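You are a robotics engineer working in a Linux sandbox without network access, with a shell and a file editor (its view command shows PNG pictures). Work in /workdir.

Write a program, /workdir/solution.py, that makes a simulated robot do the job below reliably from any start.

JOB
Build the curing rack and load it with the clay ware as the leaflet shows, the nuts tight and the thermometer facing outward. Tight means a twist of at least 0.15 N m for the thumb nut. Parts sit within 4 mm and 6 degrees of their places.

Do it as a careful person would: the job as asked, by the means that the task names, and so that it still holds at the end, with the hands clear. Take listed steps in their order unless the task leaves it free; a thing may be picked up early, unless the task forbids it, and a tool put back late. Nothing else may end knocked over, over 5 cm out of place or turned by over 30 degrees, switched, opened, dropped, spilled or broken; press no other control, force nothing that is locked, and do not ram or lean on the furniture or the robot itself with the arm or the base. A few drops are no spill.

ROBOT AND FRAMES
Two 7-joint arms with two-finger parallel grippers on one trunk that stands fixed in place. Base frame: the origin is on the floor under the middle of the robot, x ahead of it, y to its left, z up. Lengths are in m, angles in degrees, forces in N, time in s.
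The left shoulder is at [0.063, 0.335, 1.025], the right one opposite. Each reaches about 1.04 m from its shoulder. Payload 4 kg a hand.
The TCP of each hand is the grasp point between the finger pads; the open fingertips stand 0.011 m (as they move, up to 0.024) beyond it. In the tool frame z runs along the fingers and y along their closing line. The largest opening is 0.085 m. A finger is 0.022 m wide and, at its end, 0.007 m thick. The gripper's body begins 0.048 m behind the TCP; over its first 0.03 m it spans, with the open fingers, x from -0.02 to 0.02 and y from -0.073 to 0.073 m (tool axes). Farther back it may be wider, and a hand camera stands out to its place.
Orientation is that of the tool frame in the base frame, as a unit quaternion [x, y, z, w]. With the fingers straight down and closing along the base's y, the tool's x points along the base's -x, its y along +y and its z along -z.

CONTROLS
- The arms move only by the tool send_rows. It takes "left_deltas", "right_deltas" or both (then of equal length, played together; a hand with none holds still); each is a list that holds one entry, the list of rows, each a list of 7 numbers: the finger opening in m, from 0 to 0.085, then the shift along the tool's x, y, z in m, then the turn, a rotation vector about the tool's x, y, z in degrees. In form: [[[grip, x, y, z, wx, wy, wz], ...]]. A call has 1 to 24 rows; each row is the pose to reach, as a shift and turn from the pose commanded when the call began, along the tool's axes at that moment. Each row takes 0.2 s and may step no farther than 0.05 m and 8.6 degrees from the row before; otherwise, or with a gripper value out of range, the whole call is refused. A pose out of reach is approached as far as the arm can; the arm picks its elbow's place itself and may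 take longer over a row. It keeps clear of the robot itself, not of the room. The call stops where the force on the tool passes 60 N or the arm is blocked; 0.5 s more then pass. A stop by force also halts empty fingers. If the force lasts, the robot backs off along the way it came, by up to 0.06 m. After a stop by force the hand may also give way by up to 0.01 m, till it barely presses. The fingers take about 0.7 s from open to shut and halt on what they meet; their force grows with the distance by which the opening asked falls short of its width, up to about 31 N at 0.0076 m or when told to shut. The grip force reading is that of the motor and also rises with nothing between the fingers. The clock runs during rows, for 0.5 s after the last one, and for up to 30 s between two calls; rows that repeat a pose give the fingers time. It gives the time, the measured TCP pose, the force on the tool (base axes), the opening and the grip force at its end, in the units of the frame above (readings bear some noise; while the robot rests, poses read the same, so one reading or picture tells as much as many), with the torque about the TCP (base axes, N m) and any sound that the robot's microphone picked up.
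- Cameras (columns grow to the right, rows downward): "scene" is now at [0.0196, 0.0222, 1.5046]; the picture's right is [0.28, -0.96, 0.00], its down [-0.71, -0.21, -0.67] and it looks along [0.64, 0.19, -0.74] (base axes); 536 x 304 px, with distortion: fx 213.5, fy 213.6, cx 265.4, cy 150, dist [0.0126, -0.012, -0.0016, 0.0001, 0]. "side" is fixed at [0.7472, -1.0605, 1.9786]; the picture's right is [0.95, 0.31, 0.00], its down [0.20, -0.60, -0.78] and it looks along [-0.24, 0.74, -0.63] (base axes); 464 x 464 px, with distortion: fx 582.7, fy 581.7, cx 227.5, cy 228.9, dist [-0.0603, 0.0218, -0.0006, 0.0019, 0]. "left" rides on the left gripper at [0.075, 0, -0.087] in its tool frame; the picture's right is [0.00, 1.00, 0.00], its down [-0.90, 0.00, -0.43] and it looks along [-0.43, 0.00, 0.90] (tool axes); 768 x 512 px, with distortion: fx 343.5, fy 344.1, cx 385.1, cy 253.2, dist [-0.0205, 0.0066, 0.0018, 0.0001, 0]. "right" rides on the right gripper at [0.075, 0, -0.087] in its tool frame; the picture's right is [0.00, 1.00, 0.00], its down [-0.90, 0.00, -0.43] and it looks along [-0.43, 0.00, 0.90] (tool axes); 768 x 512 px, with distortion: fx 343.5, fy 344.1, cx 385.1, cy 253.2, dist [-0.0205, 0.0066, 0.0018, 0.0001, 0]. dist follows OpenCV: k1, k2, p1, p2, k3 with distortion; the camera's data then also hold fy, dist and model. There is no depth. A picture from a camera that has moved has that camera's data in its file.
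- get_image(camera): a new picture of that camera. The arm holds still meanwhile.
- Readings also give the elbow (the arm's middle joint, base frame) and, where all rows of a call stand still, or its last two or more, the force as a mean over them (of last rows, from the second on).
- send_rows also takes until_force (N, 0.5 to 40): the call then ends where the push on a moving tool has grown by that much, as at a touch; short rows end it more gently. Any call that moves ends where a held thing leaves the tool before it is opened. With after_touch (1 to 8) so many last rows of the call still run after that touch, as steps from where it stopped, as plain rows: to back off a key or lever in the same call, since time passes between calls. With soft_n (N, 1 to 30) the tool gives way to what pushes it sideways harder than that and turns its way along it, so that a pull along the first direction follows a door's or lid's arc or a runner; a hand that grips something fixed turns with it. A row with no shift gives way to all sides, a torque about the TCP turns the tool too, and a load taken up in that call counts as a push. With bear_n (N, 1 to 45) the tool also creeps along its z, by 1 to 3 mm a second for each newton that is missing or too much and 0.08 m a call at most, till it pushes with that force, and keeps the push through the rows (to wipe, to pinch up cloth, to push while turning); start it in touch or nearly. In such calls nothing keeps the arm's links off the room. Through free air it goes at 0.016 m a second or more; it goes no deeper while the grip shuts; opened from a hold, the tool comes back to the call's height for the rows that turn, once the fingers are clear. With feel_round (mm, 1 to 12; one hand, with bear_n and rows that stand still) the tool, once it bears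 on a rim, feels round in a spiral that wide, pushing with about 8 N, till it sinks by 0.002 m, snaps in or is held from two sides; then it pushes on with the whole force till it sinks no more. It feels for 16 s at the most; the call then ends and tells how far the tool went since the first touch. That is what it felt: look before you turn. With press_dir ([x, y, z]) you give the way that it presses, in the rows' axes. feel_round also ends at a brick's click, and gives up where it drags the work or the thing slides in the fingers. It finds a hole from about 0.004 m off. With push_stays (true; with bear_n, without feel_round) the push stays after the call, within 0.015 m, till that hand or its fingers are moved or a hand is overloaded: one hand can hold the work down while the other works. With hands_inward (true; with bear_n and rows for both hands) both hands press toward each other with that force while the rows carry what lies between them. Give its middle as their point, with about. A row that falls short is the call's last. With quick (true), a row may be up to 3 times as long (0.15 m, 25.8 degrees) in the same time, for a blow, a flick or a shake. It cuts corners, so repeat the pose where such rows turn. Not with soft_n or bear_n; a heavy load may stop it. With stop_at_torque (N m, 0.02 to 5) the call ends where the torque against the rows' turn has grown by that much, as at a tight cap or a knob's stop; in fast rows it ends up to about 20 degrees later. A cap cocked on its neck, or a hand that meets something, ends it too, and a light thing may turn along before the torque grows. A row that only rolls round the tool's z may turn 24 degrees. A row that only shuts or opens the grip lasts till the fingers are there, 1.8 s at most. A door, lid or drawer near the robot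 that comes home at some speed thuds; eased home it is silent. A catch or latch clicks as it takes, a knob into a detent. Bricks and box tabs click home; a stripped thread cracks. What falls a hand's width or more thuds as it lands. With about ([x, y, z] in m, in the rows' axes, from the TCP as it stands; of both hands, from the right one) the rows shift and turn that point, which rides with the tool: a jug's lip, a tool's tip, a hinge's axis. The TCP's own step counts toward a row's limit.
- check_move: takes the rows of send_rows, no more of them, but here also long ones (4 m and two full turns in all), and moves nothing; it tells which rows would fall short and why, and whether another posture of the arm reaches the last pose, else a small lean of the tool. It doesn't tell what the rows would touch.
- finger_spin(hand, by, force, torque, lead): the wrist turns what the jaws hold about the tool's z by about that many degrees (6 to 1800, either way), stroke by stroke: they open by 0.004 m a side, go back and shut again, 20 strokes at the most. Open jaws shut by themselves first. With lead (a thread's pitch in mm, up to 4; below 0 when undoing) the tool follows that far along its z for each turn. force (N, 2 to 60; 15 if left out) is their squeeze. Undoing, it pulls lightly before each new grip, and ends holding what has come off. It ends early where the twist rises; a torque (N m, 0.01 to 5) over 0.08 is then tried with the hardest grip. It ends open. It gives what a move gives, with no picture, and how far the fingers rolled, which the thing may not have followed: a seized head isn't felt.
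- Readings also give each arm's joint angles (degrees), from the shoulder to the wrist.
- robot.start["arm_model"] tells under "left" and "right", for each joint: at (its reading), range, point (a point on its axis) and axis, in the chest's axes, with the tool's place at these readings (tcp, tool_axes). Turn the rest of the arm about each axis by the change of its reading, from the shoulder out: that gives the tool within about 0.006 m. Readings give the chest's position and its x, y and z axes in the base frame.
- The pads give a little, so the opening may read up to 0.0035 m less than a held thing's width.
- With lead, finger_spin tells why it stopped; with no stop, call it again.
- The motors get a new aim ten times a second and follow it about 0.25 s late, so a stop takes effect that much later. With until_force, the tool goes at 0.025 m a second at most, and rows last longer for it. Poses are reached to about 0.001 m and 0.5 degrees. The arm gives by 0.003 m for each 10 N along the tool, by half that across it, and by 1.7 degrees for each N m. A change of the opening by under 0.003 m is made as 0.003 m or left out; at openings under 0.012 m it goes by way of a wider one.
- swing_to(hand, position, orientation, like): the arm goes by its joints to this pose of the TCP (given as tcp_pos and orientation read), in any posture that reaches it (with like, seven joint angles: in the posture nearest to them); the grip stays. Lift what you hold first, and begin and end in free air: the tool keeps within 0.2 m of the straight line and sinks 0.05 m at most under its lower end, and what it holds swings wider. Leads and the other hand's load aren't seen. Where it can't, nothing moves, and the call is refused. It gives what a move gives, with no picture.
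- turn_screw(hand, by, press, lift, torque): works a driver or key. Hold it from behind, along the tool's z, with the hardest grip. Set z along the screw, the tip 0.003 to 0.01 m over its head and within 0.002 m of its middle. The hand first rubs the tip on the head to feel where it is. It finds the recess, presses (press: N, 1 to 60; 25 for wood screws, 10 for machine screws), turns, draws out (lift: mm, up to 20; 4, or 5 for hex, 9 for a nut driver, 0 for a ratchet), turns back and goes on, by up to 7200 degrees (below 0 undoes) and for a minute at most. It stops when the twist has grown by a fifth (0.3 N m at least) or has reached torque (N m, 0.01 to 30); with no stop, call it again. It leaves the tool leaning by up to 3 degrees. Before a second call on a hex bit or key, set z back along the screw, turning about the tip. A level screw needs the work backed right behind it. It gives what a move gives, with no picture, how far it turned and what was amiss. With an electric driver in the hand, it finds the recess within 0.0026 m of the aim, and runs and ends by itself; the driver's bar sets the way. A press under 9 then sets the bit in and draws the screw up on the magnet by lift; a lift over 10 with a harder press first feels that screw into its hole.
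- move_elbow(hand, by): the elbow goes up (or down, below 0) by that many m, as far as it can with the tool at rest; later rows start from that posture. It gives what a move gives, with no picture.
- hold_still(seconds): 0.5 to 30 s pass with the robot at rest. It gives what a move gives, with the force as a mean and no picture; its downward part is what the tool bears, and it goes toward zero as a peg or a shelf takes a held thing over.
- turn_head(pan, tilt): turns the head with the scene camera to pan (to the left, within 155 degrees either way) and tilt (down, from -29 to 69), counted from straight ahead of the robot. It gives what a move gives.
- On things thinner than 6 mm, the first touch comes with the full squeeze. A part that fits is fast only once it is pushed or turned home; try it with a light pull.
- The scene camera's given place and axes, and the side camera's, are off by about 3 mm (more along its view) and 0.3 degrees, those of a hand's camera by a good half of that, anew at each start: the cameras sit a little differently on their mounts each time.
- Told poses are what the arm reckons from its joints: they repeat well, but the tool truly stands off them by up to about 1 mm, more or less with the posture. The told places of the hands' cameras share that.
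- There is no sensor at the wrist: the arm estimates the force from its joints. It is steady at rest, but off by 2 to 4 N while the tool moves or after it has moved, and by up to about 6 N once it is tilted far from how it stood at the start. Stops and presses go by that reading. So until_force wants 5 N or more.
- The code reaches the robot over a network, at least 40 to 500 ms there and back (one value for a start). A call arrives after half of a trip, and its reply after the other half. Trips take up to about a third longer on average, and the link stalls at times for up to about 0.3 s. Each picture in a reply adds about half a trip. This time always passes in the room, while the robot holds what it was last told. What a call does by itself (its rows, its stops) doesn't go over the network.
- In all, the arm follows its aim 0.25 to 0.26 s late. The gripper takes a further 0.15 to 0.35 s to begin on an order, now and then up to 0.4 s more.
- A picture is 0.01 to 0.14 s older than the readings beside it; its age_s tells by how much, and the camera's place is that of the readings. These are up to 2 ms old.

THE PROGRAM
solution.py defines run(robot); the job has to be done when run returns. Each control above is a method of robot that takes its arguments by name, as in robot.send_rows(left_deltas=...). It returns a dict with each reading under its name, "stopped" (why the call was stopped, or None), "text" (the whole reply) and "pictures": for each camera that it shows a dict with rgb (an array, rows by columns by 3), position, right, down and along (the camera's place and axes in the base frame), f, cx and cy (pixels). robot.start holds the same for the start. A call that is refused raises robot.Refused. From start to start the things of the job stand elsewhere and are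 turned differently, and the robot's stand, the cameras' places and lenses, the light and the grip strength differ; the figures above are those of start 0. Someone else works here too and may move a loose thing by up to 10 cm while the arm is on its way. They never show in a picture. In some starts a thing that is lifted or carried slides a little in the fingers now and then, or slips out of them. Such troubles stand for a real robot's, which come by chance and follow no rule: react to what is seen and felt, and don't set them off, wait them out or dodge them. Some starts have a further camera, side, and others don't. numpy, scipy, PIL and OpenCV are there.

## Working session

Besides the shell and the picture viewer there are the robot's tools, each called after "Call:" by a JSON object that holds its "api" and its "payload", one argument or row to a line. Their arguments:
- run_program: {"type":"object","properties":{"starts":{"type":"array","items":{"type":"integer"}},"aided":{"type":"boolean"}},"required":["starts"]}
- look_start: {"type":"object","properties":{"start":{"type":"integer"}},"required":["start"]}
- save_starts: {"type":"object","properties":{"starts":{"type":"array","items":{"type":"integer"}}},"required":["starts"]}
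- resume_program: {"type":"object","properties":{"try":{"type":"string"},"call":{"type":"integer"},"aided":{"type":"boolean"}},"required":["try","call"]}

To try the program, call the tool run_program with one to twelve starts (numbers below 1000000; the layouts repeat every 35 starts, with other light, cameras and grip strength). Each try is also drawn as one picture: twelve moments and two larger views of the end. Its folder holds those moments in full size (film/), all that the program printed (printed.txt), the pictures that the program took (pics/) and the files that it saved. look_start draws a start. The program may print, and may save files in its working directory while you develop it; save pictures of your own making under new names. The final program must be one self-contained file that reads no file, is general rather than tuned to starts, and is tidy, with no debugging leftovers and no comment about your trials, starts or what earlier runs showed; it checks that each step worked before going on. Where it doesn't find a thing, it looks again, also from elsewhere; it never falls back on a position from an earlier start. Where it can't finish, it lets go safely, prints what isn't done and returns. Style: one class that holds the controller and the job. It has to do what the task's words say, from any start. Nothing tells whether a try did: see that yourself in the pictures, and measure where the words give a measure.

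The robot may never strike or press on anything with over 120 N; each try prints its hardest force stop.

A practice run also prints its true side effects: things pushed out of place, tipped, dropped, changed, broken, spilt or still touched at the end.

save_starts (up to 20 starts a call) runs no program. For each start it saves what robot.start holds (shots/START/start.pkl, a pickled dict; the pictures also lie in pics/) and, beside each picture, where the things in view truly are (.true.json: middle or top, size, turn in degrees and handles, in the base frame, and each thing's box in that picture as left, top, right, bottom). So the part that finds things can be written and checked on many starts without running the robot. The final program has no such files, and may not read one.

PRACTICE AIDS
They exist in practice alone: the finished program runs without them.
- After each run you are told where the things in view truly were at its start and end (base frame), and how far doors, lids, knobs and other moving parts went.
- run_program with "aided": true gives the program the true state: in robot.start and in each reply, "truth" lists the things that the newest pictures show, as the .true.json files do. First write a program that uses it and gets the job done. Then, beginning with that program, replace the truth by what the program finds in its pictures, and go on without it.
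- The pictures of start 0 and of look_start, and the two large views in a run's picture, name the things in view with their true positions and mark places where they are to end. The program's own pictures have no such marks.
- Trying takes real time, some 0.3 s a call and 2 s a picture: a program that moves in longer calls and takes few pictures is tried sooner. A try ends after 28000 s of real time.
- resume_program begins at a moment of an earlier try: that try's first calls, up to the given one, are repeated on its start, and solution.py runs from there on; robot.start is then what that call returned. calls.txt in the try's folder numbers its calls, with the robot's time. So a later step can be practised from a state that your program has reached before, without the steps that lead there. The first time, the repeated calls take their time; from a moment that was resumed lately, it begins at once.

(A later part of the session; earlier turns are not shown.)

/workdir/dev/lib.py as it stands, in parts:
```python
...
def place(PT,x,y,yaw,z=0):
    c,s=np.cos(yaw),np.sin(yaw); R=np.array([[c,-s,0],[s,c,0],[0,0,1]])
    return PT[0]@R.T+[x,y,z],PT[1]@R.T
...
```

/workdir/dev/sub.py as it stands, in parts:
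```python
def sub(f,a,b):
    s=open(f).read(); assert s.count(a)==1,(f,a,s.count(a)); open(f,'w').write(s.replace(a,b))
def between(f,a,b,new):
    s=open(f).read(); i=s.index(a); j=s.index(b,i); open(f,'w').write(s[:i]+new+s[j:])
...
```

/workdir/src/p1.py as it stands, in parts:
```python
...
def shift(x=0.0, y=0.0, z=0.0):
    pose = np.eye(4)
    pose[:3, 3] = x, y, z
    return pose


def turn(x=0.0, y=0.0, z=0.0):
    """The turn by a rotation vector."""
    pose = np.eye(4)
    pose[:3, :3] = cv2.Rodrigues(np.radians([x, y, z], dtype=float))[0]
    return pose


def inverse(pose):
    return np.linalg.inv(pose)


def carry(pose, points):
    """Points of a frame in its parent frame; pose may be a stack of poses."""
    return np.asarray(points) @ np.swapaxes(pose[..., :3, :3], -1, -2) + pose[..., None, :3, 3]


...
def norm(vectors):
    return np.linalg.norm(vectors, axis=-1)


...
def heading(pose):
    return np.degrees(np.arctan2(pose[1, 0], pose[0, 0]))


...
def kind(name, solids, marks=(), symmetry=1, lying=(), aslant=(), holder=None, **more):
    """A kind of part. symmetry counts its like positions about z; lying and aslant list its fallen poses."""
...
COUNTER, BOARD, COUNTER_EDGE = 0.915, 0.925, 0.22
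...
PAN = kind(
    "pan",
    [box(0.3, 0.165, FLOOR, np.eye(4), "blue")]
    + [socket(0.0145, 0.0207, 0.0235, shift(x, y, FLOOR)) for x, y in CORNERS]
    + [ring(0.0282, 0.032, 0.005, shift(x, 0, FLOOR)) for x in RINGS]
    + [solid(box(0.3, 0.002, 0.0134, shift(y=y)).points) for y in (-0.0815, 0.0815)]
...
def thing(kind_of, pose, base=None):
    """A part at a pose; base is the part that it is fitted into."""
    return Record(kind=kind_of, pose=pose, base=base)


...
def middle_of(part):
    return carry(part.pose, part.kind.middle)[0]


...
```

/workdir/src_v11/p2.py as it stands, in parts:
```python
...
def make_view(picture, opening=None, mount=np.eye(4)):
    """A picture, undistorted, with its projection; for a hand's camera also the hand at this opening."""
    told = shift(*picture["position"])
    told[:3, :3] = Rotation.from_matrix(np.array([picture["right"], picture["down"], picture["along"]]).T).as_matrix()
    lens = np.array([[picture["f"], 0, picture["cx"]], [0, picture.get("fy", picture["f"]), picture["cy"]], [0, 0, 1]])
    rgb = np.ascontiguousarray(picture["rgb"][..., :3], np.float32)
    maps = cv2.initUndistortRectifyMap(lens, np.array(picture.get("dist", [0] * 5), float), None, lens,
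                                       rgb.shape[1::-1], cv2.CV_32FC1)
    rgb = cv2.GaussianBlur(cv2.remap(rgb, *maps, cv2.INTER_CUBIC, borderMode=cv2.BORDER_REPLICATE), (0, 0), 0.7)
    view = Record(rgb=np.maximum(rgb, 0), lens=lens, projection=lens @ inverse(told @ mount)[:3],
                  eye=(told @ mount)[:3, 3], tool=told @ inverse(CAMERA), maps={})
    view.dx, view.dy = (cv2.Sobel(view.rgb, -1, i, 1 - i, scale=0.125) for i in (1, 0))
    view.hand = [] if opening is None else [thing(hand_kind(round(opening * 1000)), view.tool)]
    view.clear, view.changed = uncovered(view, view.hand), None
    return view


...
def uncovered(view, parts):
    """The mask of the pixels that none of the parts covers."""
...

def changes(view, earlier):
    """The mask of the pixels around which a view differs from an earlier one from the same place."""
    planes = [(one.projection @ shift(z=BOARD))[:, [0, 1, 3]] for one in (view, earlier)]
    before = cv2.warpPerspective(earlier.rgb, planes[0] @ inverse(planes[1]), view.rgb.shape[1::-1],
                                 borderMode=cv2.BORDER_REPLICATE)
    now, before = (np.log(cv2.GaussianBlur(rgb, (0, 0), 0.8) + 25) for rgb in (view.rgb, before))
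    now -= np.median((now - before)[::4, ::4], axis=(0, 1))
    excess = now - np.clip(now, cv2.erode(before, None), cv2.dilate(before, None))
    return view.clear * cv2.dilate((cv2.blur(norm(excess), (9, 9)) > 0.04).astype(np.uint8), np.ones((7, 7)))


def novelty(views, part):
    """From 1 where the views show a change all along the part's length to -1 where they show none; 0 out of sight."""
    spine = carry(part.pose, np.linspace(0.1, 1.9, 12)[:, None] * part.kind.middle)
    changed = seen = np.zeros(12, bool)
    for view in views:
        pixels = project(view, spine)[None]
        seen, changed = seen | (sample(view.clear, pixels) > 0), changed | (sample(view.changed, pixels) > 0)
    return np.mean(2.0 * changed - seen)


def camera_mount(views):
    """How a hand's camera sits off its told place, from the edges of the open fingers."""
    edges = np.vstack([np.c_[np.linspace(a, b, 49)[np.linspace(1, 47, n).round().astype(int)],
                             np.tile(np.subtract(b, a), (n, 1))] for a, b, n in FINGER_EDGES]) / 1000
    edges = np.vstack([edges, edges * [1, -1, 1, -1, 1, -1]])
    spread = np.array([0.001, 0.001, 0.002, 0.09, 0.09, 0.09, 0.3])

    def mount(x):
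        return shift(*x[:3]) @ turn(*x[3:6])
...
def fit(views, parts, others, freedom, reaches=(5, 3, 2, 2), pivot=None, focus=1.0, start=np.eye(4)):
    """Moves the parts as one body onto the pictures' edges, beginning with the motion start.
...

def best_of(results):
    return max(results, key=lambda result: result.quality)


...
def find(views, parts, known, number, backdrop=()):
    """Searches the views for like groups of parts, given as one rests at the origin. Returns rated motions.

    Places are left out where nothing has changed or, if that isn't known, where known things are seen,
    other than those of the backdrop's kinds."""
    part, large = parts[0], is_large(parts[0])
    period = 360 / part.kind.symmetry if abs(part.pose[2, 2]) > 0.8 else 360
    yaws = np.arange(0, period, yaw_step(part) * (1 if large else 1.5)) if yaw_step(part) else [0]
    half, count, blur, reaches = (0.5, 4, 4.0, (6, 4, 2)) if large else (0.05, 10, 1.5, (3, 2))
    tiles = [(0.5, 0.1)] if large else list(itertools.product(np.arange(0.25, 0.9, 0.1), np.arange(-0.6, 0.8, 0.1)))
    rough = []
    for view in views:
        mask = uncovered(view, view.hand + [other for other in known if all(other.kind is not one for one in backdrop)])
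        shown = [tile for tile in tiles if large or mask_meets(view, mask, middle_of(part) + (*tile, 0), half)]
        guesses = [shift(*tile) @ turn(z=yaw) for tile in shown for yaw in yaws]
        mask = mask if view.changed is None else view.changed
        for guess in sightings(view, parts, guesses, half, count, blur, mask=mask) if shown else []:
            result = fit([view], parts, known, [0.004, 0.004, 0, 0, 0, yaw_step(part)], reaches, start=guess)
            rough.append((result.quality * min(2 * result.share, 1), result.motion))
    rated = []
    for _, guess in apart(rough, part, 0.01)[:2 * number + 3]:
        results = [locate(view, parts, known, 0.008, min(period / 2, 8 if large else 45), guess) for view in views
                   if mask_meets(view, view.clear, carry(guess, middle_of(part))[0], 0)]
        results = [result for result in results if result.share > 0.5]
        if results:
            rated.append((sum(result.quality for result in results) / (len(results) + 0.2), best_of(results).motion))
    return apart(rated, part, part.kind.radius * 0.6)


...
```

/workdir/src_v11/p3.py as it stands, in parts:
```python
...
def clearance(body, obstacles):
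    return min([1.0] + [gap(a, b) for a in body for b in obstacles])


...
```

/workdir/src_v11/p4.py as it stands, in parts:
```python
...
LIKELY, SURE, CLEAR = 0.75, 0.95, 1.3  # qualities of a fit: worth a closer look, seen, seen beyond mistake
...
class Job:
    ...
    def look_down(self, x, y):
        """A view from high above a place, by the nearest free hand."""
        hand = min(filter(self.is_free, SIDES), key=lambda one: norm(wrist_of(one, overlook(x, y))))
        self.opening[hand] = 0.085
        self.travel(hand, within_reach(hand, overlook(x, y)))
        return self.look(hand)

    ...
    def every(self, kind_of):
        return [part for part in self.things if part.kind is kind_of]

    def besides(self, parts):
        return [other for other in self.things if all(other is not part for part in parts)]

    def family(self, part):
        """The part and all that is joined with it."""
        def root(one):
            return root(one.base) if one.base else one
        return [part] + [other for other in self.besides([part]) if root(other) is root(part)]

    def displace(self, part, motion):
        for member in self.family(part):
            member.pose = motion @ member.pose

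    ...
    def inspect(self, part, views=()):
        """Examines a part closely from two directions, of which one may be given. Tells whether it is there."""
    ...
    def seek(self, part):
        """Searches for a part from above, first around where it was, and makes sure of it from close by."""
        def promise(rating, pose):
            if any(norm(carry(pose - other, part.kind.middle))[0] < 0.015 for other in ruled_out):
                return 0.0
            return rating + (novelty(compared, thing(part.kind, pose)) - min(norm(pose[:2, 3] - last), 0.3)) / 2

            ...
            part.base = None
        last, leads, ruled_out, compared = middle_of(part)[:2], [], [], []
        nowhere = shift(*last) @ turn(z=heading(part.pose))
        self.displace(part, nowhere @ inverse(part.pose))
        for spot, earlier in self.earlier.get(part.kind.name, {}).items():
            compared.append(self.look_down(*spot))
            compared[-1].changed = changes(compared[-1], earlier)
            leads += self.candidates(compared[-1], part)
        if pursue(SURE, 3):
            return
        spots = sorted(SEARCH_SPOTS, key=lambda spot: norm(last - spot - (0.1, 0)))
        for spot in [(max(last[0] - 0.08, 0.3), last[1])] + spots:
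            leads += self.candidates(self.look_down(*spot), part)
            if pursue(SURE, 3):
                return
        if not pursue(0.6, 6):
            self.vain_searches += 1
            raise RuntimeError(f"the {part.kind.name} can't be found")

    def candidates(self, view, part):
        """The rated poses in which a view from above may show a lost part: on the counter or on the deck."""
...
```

```bash
cd /workdir && sed -n 400,750p src/p4.py
```

```text
        if not feasible():
            return False
        grasp = grasp_on(part, grip)
        self.follow(hand, [shift(*0.75 * (hover - planned)[:3, 3]) @ grasp])
        for tolerance in (0.001, 0.001, 0.003):
            stopped = self.follow(hand, [grasp], until_force=TOUCH + 2)
            view, group = self.look(hand), self.family(part)
            if not part.base and not is_large(part):
                self.examine([first, view], part)
            freedom = [0.002, 0.002, 0.0004, 0, 0, yaw_step(part) / 8]
            result = fit([view], group, self.besides(group), freedom, (8, 5, 3, 2, 2))
            if result.quality < 0.8:
                break
            self.displace(part, result.motion)
            error = inverse(view.tool) @ grasp_on(part, grip)
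            if norm(error[:3, 3]) < tolerance:
                self.lift(part, hand, grasp_on(part, grip), error)
                self.failed.clear()
                return True
            if stopped or not feasible():
                break
            grasp = self.tool(hand) @ error
        self.rise(hand, kind_of.hover)
        if stopped:
            self.check_neighbours(part)
        return False

    def check_neighbours(self, part):
        """Makes sure that the loose parts around a part are where they are known to be."""
        view = self.look_down(part.pose[0, 3] - 0.08, part.pose[1, 3])
        for other in self.besides([part]):
            loose = not other.base and other.kind.lying and norm(other.pose[:2, 3] - part.pose[:2, 3]) < 0.2
            if loose and not self.examine([view], other) and not self.inspect(other):
                self.seek(other)

    def lift(self, part, hand, grasp, error):
        """Shuts the fingers, which stand off the grasp by the error, and draws the part up."""
        self.jaws(hand, 0.0)
        centred = shift(error[0, 3], 0, error[2, 3])
        if not part.kind.holder:
            centred[:3, :3] = error[:3, :3]
        grip = inverse(part.pose) @ grasp @ inverse(centred)
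        self.load = Record(part=part, hand=hand, grip=grip, first_grip=grip, origin=part.pose, gauged=False)
        part.base = None
        self.check_load()
        stopped = self.rise(hand, POST.hover if part.kind is POST else part.kind.entry + 0.012, until_force=PULL)
        self.check_load()
        if stopped:
            self.release()
            raise RuntimeError(f"the {part.kind.name} is stuck")

    def release(self):
        """Opens the fingers and draws the hand up clear of the part."""
        part, hand = self.load.part, self.load.hand
        self.load = None
        self.jaws(hand, part.kind.opening)
        self.rise(hand, part.kind.hover)

    def set_down(self, goal):
        """Leaves the held part resting in a pose."""
        hand = self.load.hand
        self.travel(hand, shift(z=0.02) @ goal @ self.load.grip)
        self.measure_load(self.look(hand))
        self.follow(hand, [shift(z=0.012) @ goal @ self.load.grip])
        self.touch(hand, 0.025)
        self.release()

    def sight_seat(self, view, seat):
        """Measures the seat that the held part is to go into."""
        if seat.kind is not DECK and not self.measure_seat(view, seat):
            self.seek(self.every(PAN)[0])
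            raise RuntimeError("the rack was not where it was expected")

    def gauge(self, seat):
        """Touches the rim of the socket with the held post, since a picture can't tell how far that has slid."""
        load, start = self.load, self.tool(self.load.hand)
        self.sight_seat(self.look(load.hand), seat)
        way = (place_of(seat) - load.part.pose)[:3, 3] + 0.008 * start[:3, 1]
        self.follow(load.hand, [shift(*way[:2]) @ start])
        load.gauged = self.touch(load.hand, 0.008 - way[2] - POST.entry)
        self.check_load()
        excess = load.part.pose[2, 3] - self.level_of(seat) - POST.entry
        slide = excess + (load.grip - load.first_grip)[2, 3]
        if load.gauged and abs(slide) > 0.002:
            load.first_grip = shift(z=slide) @ load.first_grip
        self.follow(load.hand, [shift(z=0.006) @ self.tool(load.hand), shift(z=max(excess, 0)) @ start])

    def align(self, seat, spin):
        """Brings the held part just above its seat, by sight. The first look is from aside, to tell the two apart."""
        part, hand = self.load.part, self.load.hand

        def goal(height):
            return shift(z=part.kind.entry + height) @ place_of(seat) @ spin

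        height, aside = (0.04, 0.016) if part.kind.holder else (0.02, 0.0)
        self.travel(hand, goal(height) @ self.load.grip @ shift(y=aside))
        if part.kind is POST:
            self.gauge(seat)
        for looks in range(5):
            view = self.look(hand)
            if is_large(part) or not looks:
                self.measure_load(view)
            self.sight_seat(view, seat)
            foot, target = part.pose[:3, 3], goal(0.003)
            offset, angles = target[:3, 3] - foot, rotation_vector(target @ inverse(part.pose))
            miss = max(norm(offset[:2]), np.radians(norm(angles)) * (0.15 if is_large(part) else 0.02))
            if offset[2] > -0.003 and miss < part.kind.play:
                return
            gain = 0.6 if norm(offset) < 0.0015 and looks else 1.0
            step = gain * offset * [1, 1, offset[2] > 0]
            above = shift(*(foot + step)) @ turn(*gain * angles) @ shift(*-foot) @ self.tool(hand)
            self.follow(hand, [above] * (1 + (miss > 0.003)) + [shift(z=min(offset[2], 0)) @ above])
            self.check_load()

    def insert(self, seat, spin):
        """Lowers the held part until its seat has caught it, feeling for that at places all around if need be."""
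        part, hand, entry = self.load.part, self.load.hand, seat.kind.entry

        def proud():
            return part.pose[2, 3] - self.level_of(seat)

        for rings, spacing, yaw in ((1, 2.0, 0), (2, 1.7, 30), (3, 1.9, 0)):
            self.align(seat, spin)
            above = self.tool(hand)
            for offset in honeycomb(rings, spacing * part.kind.play, heading(above) + yaw):
                if offset.any():
                    self.follow(hand, [shift(*offset) @ above])
                self.touch(hand, proud() + 0.01)
                self.check_load()
                if 0.003 < proud() < entry - 0.006 and part.kind is not DECK:
                    self.touch(hand, proud() + 0.01)
                height = proud()
                if -0.003 < height < max(entry - 0.006, 0.0022 if part.kind is NUT else 0.0036):
                    return
                self.rise(hand, above[2, 3] - self.tool(hand)[2, 3])
                if height < 0 and part.kind is not NUT:
                    break
        raise RuntimeError(f"the {part.kind.name} doesn't go into its seat")

    def stroke(self, seat, angle, sink=0.0, **options):
        """Grips a nut, turns it and goes back open. Returns why the turn stopped, if it did."""
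        nut, hand, start = seat.part, seat.hand, self.tool(seat.hand)
        self.jaws(hand, 0.0)
        if abs(self.state[hand + "_width"] - NUT.width) > 0.004:
            self.give_up(seat)
        stopped = self.roll(hand, angle, nut.pose[:3, 3], sink, **options)
        nut.pose = shift(z=-sink) @ nut.pose
        self.jaws(hand, NUT.opening)
        self.roll(hand, 20 - (heading(start @ inverse(self.tool(hand))) + 20) % 360, nut.pose[:3, 3])
        return stopped

    def give_up(self, seat):
        """Lets go of a nut that is not on its thread, so that it can be fitted anew."""
        self.jaws(seat.hand, NUT.opening)
        self.rise(seat.hand, NUT.hover)
        seat.part.base, seat.part = None, None
        raise RuntimeError("the nut has not caught its thread")

    def screw_down(self, seat):
        """Turns the nut, which is between the fingers and on its stud, until it is tight.

        That takes three signs: it has had its thread's turns, it is seen to sink no more, and it is felt to resist."""
        def sunk():
            return seat.top - seat.part.pose[2, 3]

        for turned in range(0, 1800, seat.stroke):
            if sunk() > 0.0012:
                break
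            self.stroke(seat, seat.stroke, bear_n=5, press_dir=(-self.tool(seat.hand)[2, :3]).tolist())
            self.centre_on(seat)
        else:
            self.give_up(seat)
        for turned in range(2 * seat.stroke, 4400, 2 * seat.stroke):
            before = sunk()
            for _ in range(2):
                self.stroke(seat, seat.stroke, np.clip(THREAD - sunk(), 0, LEAD * seat.stroke))
            self.centre_on(seat)
            stalled = LEAD * turned > THREAD + 0.0002 and sunk() > 0.004 and sunk() - before < LEAD * seat.stroke
            if stalled and self.stroke(seat, 60, stop_at_torque=TIGHT):
                seat.done = True
                break
        self.rise(seat.hand, NUT.hover)

    def centre_on(self, seat):
        """Measures a nut on its stud and brings the open fingers to their place around it."""
        nut, view = seat.part, self.look(seat.hand)
        starts = [shift(z=self.level_of(seat) - depth - nut.pose[2, 3]) for depth in np.linspace(0, THREAD, 4)]
        result = best_of(fit([view], [nut], [], [0.002] * 3 + [0] * 3, (8, 5, 3, 2, 2), start=one) for one in starts)
        if result.quality > SURE:
            nut.pose = result.motion @ nut.pose
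            seat.top = max(seat.top, nut.pose[2, 3])
            offset = (grasp_on(nut, seat.grip) - view.tool)[:3, 3]
            if 0.0006 < norm(offset) < 0.008:
                self.follow(seat.hand, [shift(*0.8 * offset) @ self.tool(seat.hand)], until_force=TOUCH + 2)

    def return_to_nut(self, seat):
        """Brings the open fingers around a nut that is on its stud but not yet tight."""
        self.opening[seat.hand] = NUT.opening
        self.travel(seat.hand, shift(z=NUT.hover) @ grasp_on(seat.part, seat.grip))
        self.measure_seat(self.look(seat.hand), seat)
        self.follow(seat.hand, [grasp_on(seat.part, seat.grip)], until_force=TOUCH + 2)
        self.centre_on(seat)

    def fill(self, seat):
        """One attempt to bring a part to its seat and to finish it there."""
        if seat.part:
            self.return_to_nut(seat)
            self.screw_down(seat)
            return
        if seat.kind.holder and seat.kind.name not in self.earlier:
            self.memorise(seat.kind)
        if seat.kind is THERMOMETER:
            self.read_dial(self.every(THERMOMETER)[0])
        part, plan, direct = self.next_move(seat)
        hand = plan.hand
        if seat.kind is DECK and part.pose[2, 3] < BOARD + 0.01:
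            self.opening[hand] = 0.085
            above = shift(*-plan.grip[:2, 3], 0.11) @ plan.grip @ shift(x=0.05)
            self.travel(hand, within_reach(hand, place_of(seat) @ above))
            if not self.measure_seat(self.look(hand), seat):
                self.seek(seat.host)
                return
        if seat.kind is NUT and direct:
            grip = inverse(part.pose) @ grasp_on(part, plan.grip)
            seat.stroke = plan_strokes(hand, plan.goal, grip, self.besides([part]))[2]
        fallen = is_fallen(part)
        if not self.pick(part, hand, plan.grip):
            return
        if not direct:
            self.set_down(plan.goal @ plan.spin)
            if fallen and not self.inspect(part):
                self.seek(part)
            return
        self.insert(seat, plan.spin)
        if seat.kind is NUT:
            self.load, part.base = None, seat.host
            part.pose = shift(*(part.pose - place_of(seat))[:3, 3]) @ place_of(seat)
            seat.part, seat.hand, seat.grip, seat.top = part, hand, plan.spin @ plan.grip, 0.0
            self.screw_down(seat)
        else:
            self.release()
            self.confirm(seat, part, self.look(hand))

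    def confirm(self, seat, part, view):
        """Notes the part as seated if it is seen so."""
        if seat.kind is not DECK:
            self.measure_seat(view, seat)
        if not (self.examine([view], part) if yaw_step(part) else self.inspect(part, [view])):
            self.seek(part)
        error = inverse(place_of(seat)) @ part.pose
        askew = min(norm(rotation_vector(error @ spin)) for spin in part.kind.spins)
        if norm(error[:2, 3]) < 0.0035 and error[2, 3] < 0.003 and angle_between(error[:3, 2], UP) < 1 and askew < 60:
            seat.part, seat.done, part.base, part.pose = part, True, seat.host, place_of(seat)

    def review(self, kinds):
        """Looks whether the seated parts of these kinds are still in their seats."""
        pan = self.every(PAN)[0]
        view = self.look_down(pan.pose[0, 3] - 0.06, pan.pose[1, 3])
        for seat in self.seats:
            if seat.done and any(seat.kind is one for one in kinds) and self.measure_seat(view, seat):
                part = seat.part
                result = locate(view, [part], self.besides([part]), 0.004)
                if result.share > 0.5 and (result.quality < LIKELY or displacement(part, result.motion) > 0.004):
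                    seat.part, seat.done, part.base = None, False, None
                    self.confirm(seat, part, self.look_at(part) or view)

    def empty_hand(self):
        """Puts a held part safely down. Returns the part if it isn't known where it has ended up."""
        part, hand, origin = self.load.part, self.load.hand, self.load.origin
        if self.holds():
            spots = [origin] * (not part.kind.holder) + self.free_spots(part)[:1]
            obstacles = self.besides([part])
            plans = [(*plan_release(hand, part.kind, self.load.grip, spot, obstacles), spot) for spot in spots]
            cost, spin, spot = min(plans + [(np.inf, np.eye(4), origin)], key=lambda plan: plan[0])
            with suppress(RuntimeError):
                self.set_down(spot @ spin)
                return None
        if self.load and self.state[hand + "_width"] > 0.004:
            start = self.tool(hand)
            self.follow(hand, glide(hand, start, shift(z=COUNTER - start[2, 3]) @ start, 0.005), until_force=TOUCH)
        if self.load:
            self.release()
        return part

    # ---------------------------------------------------------------------- job

    def lay_out_seats(self):
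        """Lists the seats in the leaflet's order; within a step, the farthest from the arm comes first."""
        pan, deck = self.every(PAN)[0], self.every(DECK)[0]
        facing = turn(z=0 if pan.pose[:3, 1] @ wrist_of("right", pan.pose @ DOWN) > 0 else 180)
        on_posts = shift(z=FLOOR + SHOULDER) @ facing
        steps = [(POT, pan, "right", [shift(x, 0, FLOOR) for x in RINGS]),
                 (POST, pan, "left", [shift(x, y, FLOOR) for x, y in CORNERS]),
                 (DECK, pan, "left", [on_posts]),
                 (NUT, deck, "right", [shift(x, y, PLATE + THREAD) for x, y in CORNERS]),
                 (BEAKER, deck, "right", [shift(x, 0, PLATE) for x in RINGS]),
                 (THERMOMETER, deck, "right", [BRASS_SOCKET])]
        for kind_of, host, hand, offsets in steps:
            frame = pan.pose if host is pan else pan.pose @ on_posts
            offsets.sort(key=lambda offset: -norm(wrist_of(hand, frame @ offset @ DOWN)))
            self.seats += [Record(kind=kind_of, host=host, offset=offset, part=None, done=False) for offset in offsets]

    def complete(self, seats):
        """Fills the seats one after the other."""
        for seat in seats:
            for _ in range(14):
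                if seat.done or self.vain_searches > 1:
                    break
                try:
                    lost = self.load and self.empty_hand()
                    if lost:
                        self.seek(lost)
                    self.fill(seat)
                except RuntimeError as trouble:
                    print(f"trying again: {trouble}")
            if not seat.done:
                raise RuntimeError(f"a {seat.kind.name} can't be fitted")

    def build(self):
        lower = [seat for seat in self.seats if seat.kind is POT or seat.kind is POST]
        for seats, loose in ((lower, [POT]), (self.seats, [BEAKER, THERMOMETER])):
            if not all(seat.done for seat in seats):
                self.complete(seats)
                self.review(loose)
                self.complete(seats)

    def run(self):
        try:
            self.survey()
            self.lay_out_seats()
            self.build()
        except RuntimeError as trouble:
            left = [seat.kind.name for seat in self.seats if not seat.done]
            print(f"not done: {trouble}; still to be fitted: {', '.join(left) if self.seats else 'everything'}")
        finally:
            with suppress(RuntimeError):
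                if self.load:
                    self.empty_hand()
            for hand in SIDES:
                with suppress(RuntimeError):
                    self.move(hand, parking(hand))


def run(robot):
    Job(robot).run()
```

```bash
cd /workdir && cat dev/q15.py; cat dev/hooks.py; cat dev/sub.py; sed -n 268,292p src/p2.py
```

```text
from rp import *
import re
def gain(views,part,others):
    g=[]
    for view in views:
        now,before=(fit([one],[part],others,[0.002,0.002,0,0,0,1],(3,2)) for one in (view,view.earlier))
        g+=[now.quality-before.quality]*(now.share>.5)
    return max(g) if g else np.nan
for run in sys.argv[1:]:
    L=open(f'/workdir/runs/{run}/log.txt').read().split('\n'); N=count(run); done=set()
    tools={}
    def tool(n):
        if n not in tools:
            d=pickle.load(open(f'/workdir/runs/{run}/v{n:03d}.pkl','rb')); tools[n]=(d['camera'],np.array(d['pic']['position']))
        return tools[n]
    for i,l in enumerate(L):
        m=re.search(r'seek (post|thermometer)\((\S+) ',l)
        if not m: continue
        ns=[int(re.search(r'candidates v(\d+)',k)[1]) for k in L[i:i+6] if 'candidates' in k][:2]
        if len(ns)<2: continue
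        K=POST if m[1]=='post' else THERMOMETER
        olds=[next((k for k in range(7,n) if tool(k)[0]==tool(n)[0] and norm(tool(k)[1]-tool(n)[1])<.004),None) for n in ns]
        if None in olds: continue
        comp=[]; leads=[]
        for n,o in zip(ns,olds):
            v,d=rp(run,n); v.earlier=rp(run,o)[0]; v.changed=changes(v,v.earlier); comp.append(v)
        J=Job(Record(start={})); J.things=d.parts; p=next(p for p in J.every(K) if p.pose[2,3]<.5)
        T=[t for n in ns for t in rp(run,n)[1].true if t.kind is K and all(norm(middle_of(t)-middle_of(o))>.01 for o in J.every(K))]
        if not T: continue
        c=middle_of(T[0]); key=tuple(c.round(2))
        if key in done: continue
        done.add(key); last=middle_of(p)[:2]
        for v in comp: leads+=J.candidates(v,p)
        rows=[]
        for r,P in leads:
            t=thing(K,P); g=gain(comp,t,J.besides([p])); far=min(norm(P[:2,3]-last),.3)
            rows.append((r+(novelty(comp,t)-far)/2, r+(np.nan_to_num(np.clip((g-.35)/.25,-1,1))-far)/2,g,norm((middle_of(t)-c)[:2])*1000))
        print(run,ns,c.round(3),'T',T[0].t['tilt'],'| old',[f'{r[0]:.2f}@{r[3]:.0f}' for r in sorted(rows,key=lambda r:-r[0])[:4]],'new',[f'{r[1]:.2f}@{r[3]:.0f}g{r[2]:.1f}' for r in sorted(rows,key=lambda r:-r[1])[:4]],flush=True)


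# ---- development hooks
import pickle, time, traceback
np.set_printoptions(precision=4, suppress=True, linewidth=200)
LOG = open("log.txt", "w", buffering=1)
NAMES = {'pan': 'blue oven pan', 'pot': 'little clay pot', 'beaker': 'clay beaker', 'post': 'square post', 'deck': 'upper deck', 'nut': 'thumb nut', 'thermometer': 'oven thermometer'}
DEV = Record(truth=[], pics=0, calls=0, depth=0, t0=time.process_time(), job=None, stop=None)
def say(*a):
    print(f"{DEV.job.state['clock']:7.1f} c{DEV.calls:<4d}" + ' ' * DEV.depth, *a, file=LOG)
def brief(p):
    m = middle_of(p)
    return f"{p.kind.name}({m[0]:.4f},{m[1]:.4f},{m[2]:.4f} y{heading(p.pose):.1f} t{angle_between(p.pose[:3, 2], UP):.1f})"
def versus(p):
    L = [t for t in DEV.truth if t['name'] == NAMES.get(p.kind.name)]
    if not L:
        return brief(p)
    t = min(L, key=lambda t: norm(middle_of(p) - t['centre']))
    e = (middle_of(p) - t['centre']) * 1000
    per = 360 / p.kind.symmetry
    return brief(p) + f" err[{e[0]:.1f},{e[1]:.1f},{e[2]:.1f}" + (f" y{(heading(p.pose) - t['yaw'] + per / 2) % per - per / 2:.1f}" if per > 20 else '') + f" T{t['tilt']}]"
def wrap(name, show=None):
    inner = getattr(Job, name)
    def outer(self, *a, **k):
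        DEV.job = self
        if show is None:
            say(name, *[brief(x) if hasattr(x, 'pose') else x for x in a if hasattr(x, 'pose') or isinstance(x, str)])
        DEV.depth += 1
        try:
            r = inner(self, *a, **k)
        except Exception as e:
            DEV.depth -= 1
            if not getattr(e, 'told', 0):
                say('!!', name, repr(e)); e.told = 1
            raise
        DEV.depth -= 1
        if show:
            text = show(self, r, *a, **k)
            if text: say(name, text)
        return r
    setattr(Job, name, outer)
def show_order(self, r, control, **k):
    DEV.calls += 1
    hand = k.get('hand') or ('left' if 'left_deltas' in k else 'right')
    opts = ' '.join(f"{a[:8]}={b}" for a, b in k.items() if not a.endswith('deltas') and a not in ('position', 'orientation', 'like', 'press_dir'))
    heard = self.state.pop('heard', None)
    if (opts and control != 'swing_to') or r or heard:
        s = self.state
        r = r and r.split(':', 1)[-1].split(';')[0][:50]
        return f"{opts} ->{r} {heard or ''} z{s[hand + '_tcp_pos'][2]} F{s[hand + '_ft_force']} w{s[hand + '_width']}"
def picture(self, camera):
    r = self.robot.get_image(camera=camera)
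    DEV.calls += 1; DEV.pics += 1
    old, DEV.truth = DEV.truth, r.get('truth', [])
    p = r['pictures'][camera]
    cv2.imwrite(f"v{DEV.pics:03d}.jpg", p['rgb'][..., 2::-1], [cv2.IMWRITE_JPEG_QUALITY, 98, cv2.IMWRITE_JPEG_SAMPLING_FACTOR, cv2.IMWRITE_JPEG_SAMPLING_FACTOR_444])
    index = {id(t): i for i, t in enumerate(self.things)}
    pickle.dump(dict(pic={k: v for k, v in p.items() if k != 'rgb'}, truth=DEV.truth, camera=camera, call=DEV.calls, mount=self.mount.get(camera),
                     state={k: v for k, v in self.state.items() if k not in ('pictures', 'text', 'truth')}, **snapshot(self)), open(f"v{DEV.pics:03d}.pkl", 'wb'))
    return p
def snapshot(self):
    index = {id(t): i for i, t in enumerate(self.things)}
    return dict(things=[([n for n, k in globals().items() if k is t.kind][0], t.pose, index.get(id(t.base))) for t in self.things],
                seats=[(s.kind.name.upper(), index[id(s.host)], s.offset, index.get(id(s.part)), {k: v for k, v in vars(s).items() if k in ('done', 'hand', 'grip', 'stroke', 'top')}) for s in self.seats],
                mounts=self.mount, opening=self.opening,
                load=self.load and (index[id(self.load.part)], self.load.hand, self.load.grip, self.load.first_grip, self.load.origin))
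Job.picture = picture
_fit = fit
def fit(*a, **k):
    r = _fit(*a, **k); DEV.fits.append(r)
    return r
DEV.fits = []
def _keep(name):
    inner = globals()[name]
    def outer(*a, **k):
        DEV.fits = []
        r = inner(*a, **k); setattr(DEV, name, r); setattr(DEV, name + '_fits', DEV.fits)
        return r
    globals()[name] = outer
for name in ('at_rest', 'locate', 'in_hand', 'dial_side', 'post_pitch'):
    _keep(name)
for name in ('pick', 'set_down', 'seek', 'empty_hand', 'inspect', 'check_neighbours', 'review', 'return_to_nut'):
    wrap(name)
wrap('order', show_order)
wrap('survey', lambda self, r: ' '.join(brief(p) for p in self.things if p.kind.name in ('pan', 'deck', 'leaflet', 'thermometer')))
wrap('examine', lambda self, r, views, part, *a, **k: f"v{DEV.pics}x{len(views)} {'' if r else 'NOT '}{versus(part)} q{DEV.at_rest.quality:.2f} s{DEV.at_rest.share:.2f}" + (f" dial{getattr(DEV, 'dial_side', '')}" if part.kind is THERMOMETER else ''))
wrap('measure_seat', lambda self, r, view, seat: f"v{DEV.pics} {'' if r else 'NOT '}{versus(seat.host)} q{DEV.locate.quality:.2f}")
def show_load(self, r, view):
    inn = ((inverse(self.load.grip) @ np.r_[self.load.part.kind.middle, 1])[:3] * 1000).round(1)
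    if self.load.gauged:
        return f"v{DEV.pics} {'SLID ' if DEV.post_pitch is not DEV.post_pitch_fits[14].motion else ''}{versus(self.load.part)} q{DEV.post_pitch_fits[14].quality:.2f}/{max(f.quality for f in DEV.post_pitch_fits):.2f} in{inn}"
    return f"v{DEV.pics} {'SLID ' if DEV.in_hand is not DEV.in_hand_fits[0].motion else ''}{versus(self.load.part)} q{DEV.in_hand_fits[0].quality:.2f}/{max(f.quality for f in DEV.in_hand_fits):.2f} in{inn}"
wrap('measure_load', show_load)
wrap('gauge', lambda self, r, seat: f"{self.load.gauged} grip {self.load.grip[2, 3]:.4f} first {self.load.first_grip[2, 3]:.4f}")
wrap('drive', lambda self, r, hand, goal: not r and f"MISS {hand} {(inverse(self.tool(hand)) @ goal)[:3, 3].round(3)} j{self.state[hand + '_joint angles']}")
wrap('next_move', lambda self, r, seat: f"{r[1].hand} cost{r[1].cost:.1f} pitch{np.degrees(np.arctan2(r[1].grip[2, 0], -r[1].grip[2, 2])):.0f} {'direct' if r[2] else brief(thing(r[0].kind, r[1].goal))}")
wrap('candidates', lambda self, r, view, part: f"v{DEV.pics} " + ' '.join(f"{q:.2f}" + brief(thing(part.kind, p)) for q, p in sorted(r, key=lambda x: -x[0])[:4]))
wrap('look_at', lambda self, r, part, *a: r is None and f"NONE {brief(part)}")
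wrap('centre_on', lambda self, r, seat: f"v{DEV.pics} {versus(seat.part)} sunk{(seat.top - seat.part.pose[2, 3]) * 1000:.1f} q{max(f.quality for f in DEV.fits[-4:]):.2f}")
wrap('lift', lambda self, r, part, hand, grasp, error: f"v{DEV.pics} e{(error[:3, 3] * 1000).round(1)} w{self.state[hand + '_width']} F{self.state[hand + '_gripper_force']} tilt{angle_between(grasp[:3, 2], -UP):.0f} {hand}")
def show_fill(self, r, seat):
    pickle.dump(snapshot(self), open(f"s{DEV.calls:04d}.pkl", 'wb'))
    return f"{'SEATED' if seat.done else 'OPEN'} {seat.kind.name} cpu {time.process_time() - DEV.t0:.0f}"
wrap('fill', show_fill)
_run = run
def run(robot):
    try:
        _run(robot)
    except Exception:
        print(traceback.format_exc()[-1500:]); print(traceback.format_exc(), file=LOG)
    print('end', DEV.job.state['clock'], 'pics', DEV.pics, 'cpu', round(time.process_time() - DEV.t0))
def sub(f,a,b):
    s=open(f).read(); assert s.count(a)==1,(f,a,s.count(a)); open(f,'w').write(s.replace(a,b))
def between(f,a,b,new):
    s=open(f).read(); i=s.index(a); j=s.index(b,i); open(f,'w').write(s[:i]+new+s[j:])
p1,p2,p3,p4=[f'/workdir/src/p{i}.py' for i in (1,2,3,4)]
    """The most promising motions of the parts in a square of the plane, up to half its side from the guessed ones.

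    What the others hide is left out. With a mask, only places count where the part's middle falls on it."""
    part = parts[0]
    stride = 1.5 * blur * max(view.eye[2] - carry(guesses[0], middle_of(part))[0, 2], 0.08) / view.lens[0, 0]
    steps = np.linspace(-half, half, 1 + 2 * int(np.ceil(half / stride)))
    offsets = np.stack(np.meshgrid(steps, steps), -1).reshape(-1, 2) @ plane[:3, :2].T
    peaks = []
    for guess in guesses:
        group, scores = moved(parts, guess), np.zeros(len(offsets), np.float32)
        usable = np.ones(len(offsets), bool)
        if mask is not None:
            usable = sample(mask, project(view, middle_of(group[0]) + offsets)[None])[0] > 0
        points, normals = visible_edges(view, group, others) if usable.any() else ((), ())
        if len(points):
            few = np.linspace(0, len(points) - 1, min(len(points), 50 if mask is not None else 400)).astype(int)
            scores[usable] = scan(view, group[0], points[few], normals[few], offsets[usable], blur)
            scores *= scores == cv2.dilate(scores.reshape(len(steps), -1), np.ones((5, 5))).ravel()
            peaks += [(scores[i], shift(*offsets[i]) @ guess) for i in np.argsort(-scores)[:3] if scores[i] > 0]
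    kept = []
    for _, motion in sorted(peaks, key=lambda peak: -peak[0]):
        points = carry(motion @ part.pose, part.kind.points)
        if all(norm(points - other).max() > 3 * stride for _, other in kept):
            kept.append((motion, points))
            if len(kept) == count:
```

```bash
cd /workdir/dev && export OMP_NUM_THREADS=1 OPENBLAS_NUM_THREADS=1 && sed -i 's/\*(now.share>.5)/*int(now.share>.5)/' q15.py && head -20 rp.py && (timeout 500 python3 q15.py 037_start3 038_start76 039_start81 > /tmp/q15a.txt 2>&1 & timeout 500 python3 q15.py 037_start20 039_start72 > /tmp/q15b.txt 2>&1; wait); cat /tmp/q15a.txt /tmp/q15b.txt
```

```text
import sys,glob,pickle,time,os
exec(open('/workdir/src/p1.py').read()+open('/workdir/src/p2.py').read()+open('/workdir/src/p3.py').read()+open('/workdir/src/p4.py').read())
np.set_printoptions(precision=4,suppress=True,linewidth=170)
KINDS={'blue oven pan':PAN,'little clay pot':POT,'clay beaker':BEAKER,'square post':POST,'upper deck':DECK,'thumb nut':NUT,'oven thermometer':THERMOMETER}
def truths(truth):
    L=[]
    for t in truth:
        k=KINDS.get(t['name'])
        if k is None: continue
        p=thing(k,shift(*t['centre'])@turn(z=t['yaw'])@shift(*-k.middle)); p.t=t; L.append(p)
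    return L
def rp(run,n):
    """view, record"""
    base=f'/workdir/runs/{run}/v{n:03d}'
    d=Record(**pickle.load(open(base+'.pkl','rb')))
    pic=dict(d.pic,rgb=cv2.imread(base+'.jpg')[...,::-1])
    hand=d.camera
    v=make_view(pic,d.state[hand+'_width'],d.mount) if hand in SIDES else make_view(pic)
    d.parts=[thing(globals()[n],p) for n,p,b in d.things]
    for t,(n,p,b) in zip(d.parts,d.things): t.base=None if b is None else d.parts[b]
037_start3 [33, 34] [0.579 0.226 0.922] T 90 | old ['1.82@4', '1.72@18', '1.65@41', '1.65@5'] new ['1.82@4g1.3', '1.72@18g1.2', '1.65@41g1.3', '1.65@5g1.2']
037_start3 [57, 58] [ 0.346 -0.082  0.922] T 90 | old ['1.62@44', '1.60@184', '1.52@51', '1.47@50'] new ['1.62@44g1.2', '1.60@184g1.2', '1.52@51g1.1', '1.28@35g0.7']
038_start76 [77, 78] [ 0.33  -0.035  0.922] T 90 | old ['1.78@329', '1.61@260', '1.41@51', '1.30@251'] new ['1.78@329g1.6', '1.61@260g1.3', '1.49@51g1.2', '1.30@24g0.6']
039_start81 [130, 131] [0.507 0.178 1.024] T 90 | old ['1.95@8', '1.89@15', '1.76@15', '1.41@21'] new ['1.95@8g1.3', '1.89@15g1.3', '1.80@15g1.1', '1.58@21g0.9']
037_start20 [34, 35] [0.558 0.351 0.982] T 0 | old ['1.90@1', '1.89@2', '1.60@44', '1.56@18'] new ['1.90@1g1.5', '1.89@2g1.5', '1.60@44g1.2', '1.56@18g1.1']
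037_start20 [50, 51] [0.578 0.047 0.964] T 40 | old ['1.68@5', '1.59@7', '1.57@2', '1.54@9'] new ['1.68@5g1.4', '1.59@7g1.1', '1.57@2g1.3', '1.54@9g1.0']
037_start20 [172, 173] [0.685 0.427 0.979] T 0 | old ['1.65@335', '1.57@332', '1.52@309', '1.44@324'] new ['1.65@335g1.3', '1.57@332g1.2', '1.52@309g1.1', '1.44@324g0.7']
039_start72 [146, 147] [0.661 0.001 0.932] T 70 | old ['1.64@24', '1.59@24', '1.48@3', '1.45@32'] new ['1.64@24g0.9', '1.59@24g0.7', '1.48@3g1.0', '1.44@2g0.8']
```

```bash
cd /workdir/dev && cat > /tmp/e1.py <<'EOF'
from sub import *
between(p2,'def novelty(views, part):','def camera_mount','')
sub(p2,'''def best_of(results):''','''def novelty(views, part, others):
    """From 1 where the views show the part and their earlier ones don't, to -1 where both are alike; 0 out of sight."""
    gains = []
    for view in views:
        now, before = (fit([one], [part], others, [0.002, 0.002, 0, 0, 0, 1], (3, 2)) for one in (view, view.earlier))
        if now.share > 0.5:
            gains.append(now.quality - before.quality)
    return np.clip((max(gains) - 0.35) / 0.25, -1, 1) if gains else 0.0


def best_of(results):''')
sub(p2,'''    view.clear, view.changed = uncovered(view, view.hand), None
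''','''    view.clear, view.earlier = uncovered(view, view.hand), None
''')
sub(p2,'''def changes(view, earlier):
    """The mask of the pixels around which a view differs from an earlier one from the same place."""
    planes = [(one.projection @ shift(z=BOARD))[:, [0, 1, 3]] for one in (view, earlier)]
    before = cv2.warpPerspective(earlier.rgb, planes[0] @ inverse(planes[1]), view.rgb.shape[1::-1],''','''def changes(view):
    """The mask of the pixels around which a view differs from its earlier one, taken from the same place."""
    planes = [(one.projection @ shift(z=BOARD))[:, [0, 1, 3]] for one in (view, view.earlier)]
    before = cv2.warpPerspective(view.earlier.rgb, planes[0] @ inverse(planes[1]), view.rgb.shape[1::-1],''')
sub(p2,'''        mask = mask if view.changed is None else view.changed
''','''        mask = mask if view.earlier is None else changes(view)
''')
between(p4,'''        def promise(rating, pose):''','''        if pursue(SURE, 3):
            return
        spots''','''        def note(view):
            leads.extend(self.candidates(view, part))

        def promise(rating, pose):
            if any(norm(carry(pose - other, part.kind.middle))[0] < 0.015 for other in ruled_out):
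                return 0.0
            fresh = novelty(compared, thing(part.kind, pose), self.besides(self.family(part)))
            return rating + (fresh - min(norm(pose[:2, 3] - last), 0.3)) / 2

        def is_found():
            twins = [other for other in self.every(part.kind) if other is not part]
            return self.inspect(part) and clearance([part], twins) > -0.005 \\
                and part.quality + 0.3 * novelty(compared, part, self.besides(self.family(part))) > CLEAR

        def pursue(least, number):
            for _ in range(number):
                rating, pose = max(leads, key=lambda lead: promise(*lead), default=(0.0, nowhere))
                if promise(rating, pose) > least:
                    ruled_out.append(pose)
                    self.displace(part, pose @ inverse(part.pose))
                    if is_found():
                        return True
                    self.displace(part, nowhere @ inverse(part.pose))
            return False

        if part.kind is not PAN:
            part.base = None
        last, leads, ruled_out, compared = middle_of(part)[:2], [], [], []
        nowhere = shift(*last) @ turn(z=heading(part.pose))
        self.displace(part, nowhere @ inverse(part.pose))
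        for spot, earlier in self.earlier.get(part.kind.name, {}).items():
            compared.append(self.look_down(*spot))
            compared[-1].earlier = earlier
            leads += self.candidates(compared[-1], part)
''')
sub(p4,'''        def note(view):
            leads.extend(self.candidates(view, part))

''','')
EOF
python3 /tmp/e1.py; cd ..; sed -n '/def seek/,/def candidates/p' src/p4.py; grep -n "changed\|changes(" src/*.py
```

```text
    def seek(self, part):
        """Searches for a part from above, first around where it was, and makes sure of it from close by."""
        def promise(rating, pose):
            if any(norm(carry(pose - other, part.kind.middle))[0] < 0.015 for other in ruled_out):
                return 0.0
            return rating + (novelty(compared, thing(part.kind, pose)) - min(norm(pose[:2, 3] - last), 0.3)) / 2

        def is_found():
            twins = [other for other in self.every(part.kind) if other is not part]
            return self.inspect(part) and part.quality + 0.3 * novelty(compared, part) > CLEAR \
                and clearance([part], twins) > -0.005

        def pursue(least, number):
            for _ in range(number):
                rating, pose = max(leads, key=lambda lead: promise(*lead), default=(0.0, nowhere))
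                if promise(rating, pose) > least:
                    ruled_out.append(pose)
                    self.displace(part, pose @ inverse(part.pose))
                    if is_found():
                        return True
                    self.displace(part, nowhere @ inverse(part.pose))
            return False

        if part.kind is not PAN:
            part.base = None
        last, leads, ruled_out, compared = middle_of(part)[:2], [], [], []
        nowhere = shift(*last) @ turn(z=heading(part.pose))
        self.displace(part, nowhere @ inverse(part.pose))
        for spot, earlier in self.earlier.get(part.kind.name, {}).items():
            compared.append(self.look_down(*spot))
            compared[-1].changed = changes(compared[-1], earlier)
            leads += self.candidates(compared[-1], part)
        if pursue(SURE, 3):
            return
        spots = sorted(SEARCH_SPOTS, key=lambda spot: norm(last - spot - (0.1, 0)))
        for spot in [(max(last[0] - 0.08, 0.3), last[1])] + spots:
            leads += self.candidates(self.look_down(*spot), part)
            if pursue(SURE, 3):
                return
        if not pursue(0.6, 6):
            self.vain_searches += 1
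            raise RuntimeError(f"the {part.kind.name} can't be found")

    def candidates(self, view, part):
src/p2.py:17:    view.clear, view.changed = uncovered(view, view.hand), None
src/p2.py:43:def changes(view, earlier):
src/p2.py:57:    changed = seen = np.zeros(12, bool)
src/p2.py:60:        seen, changed = seen | (sample(view.clear, pixels) > 0), changed | (sample(view.changed, pixels) > 0)
src/p2.py:61:    return np.mean(2.0 * changed - seen)
src/p2.py:331:    Places are left out where nothing has changed or, if that isn't known, where known things are seen,
src/p2.py:343:        mask = mask if view.changed is None else view.changed
src/p4.py:288:            compared[-1].changed = changes(compared[-1], earlier)Traceback (most recent call last):
  File "/tmp/e1.py", line 1, in <module>
    from sub import *
ModuleNotFoundError: No module named 'sub'
```

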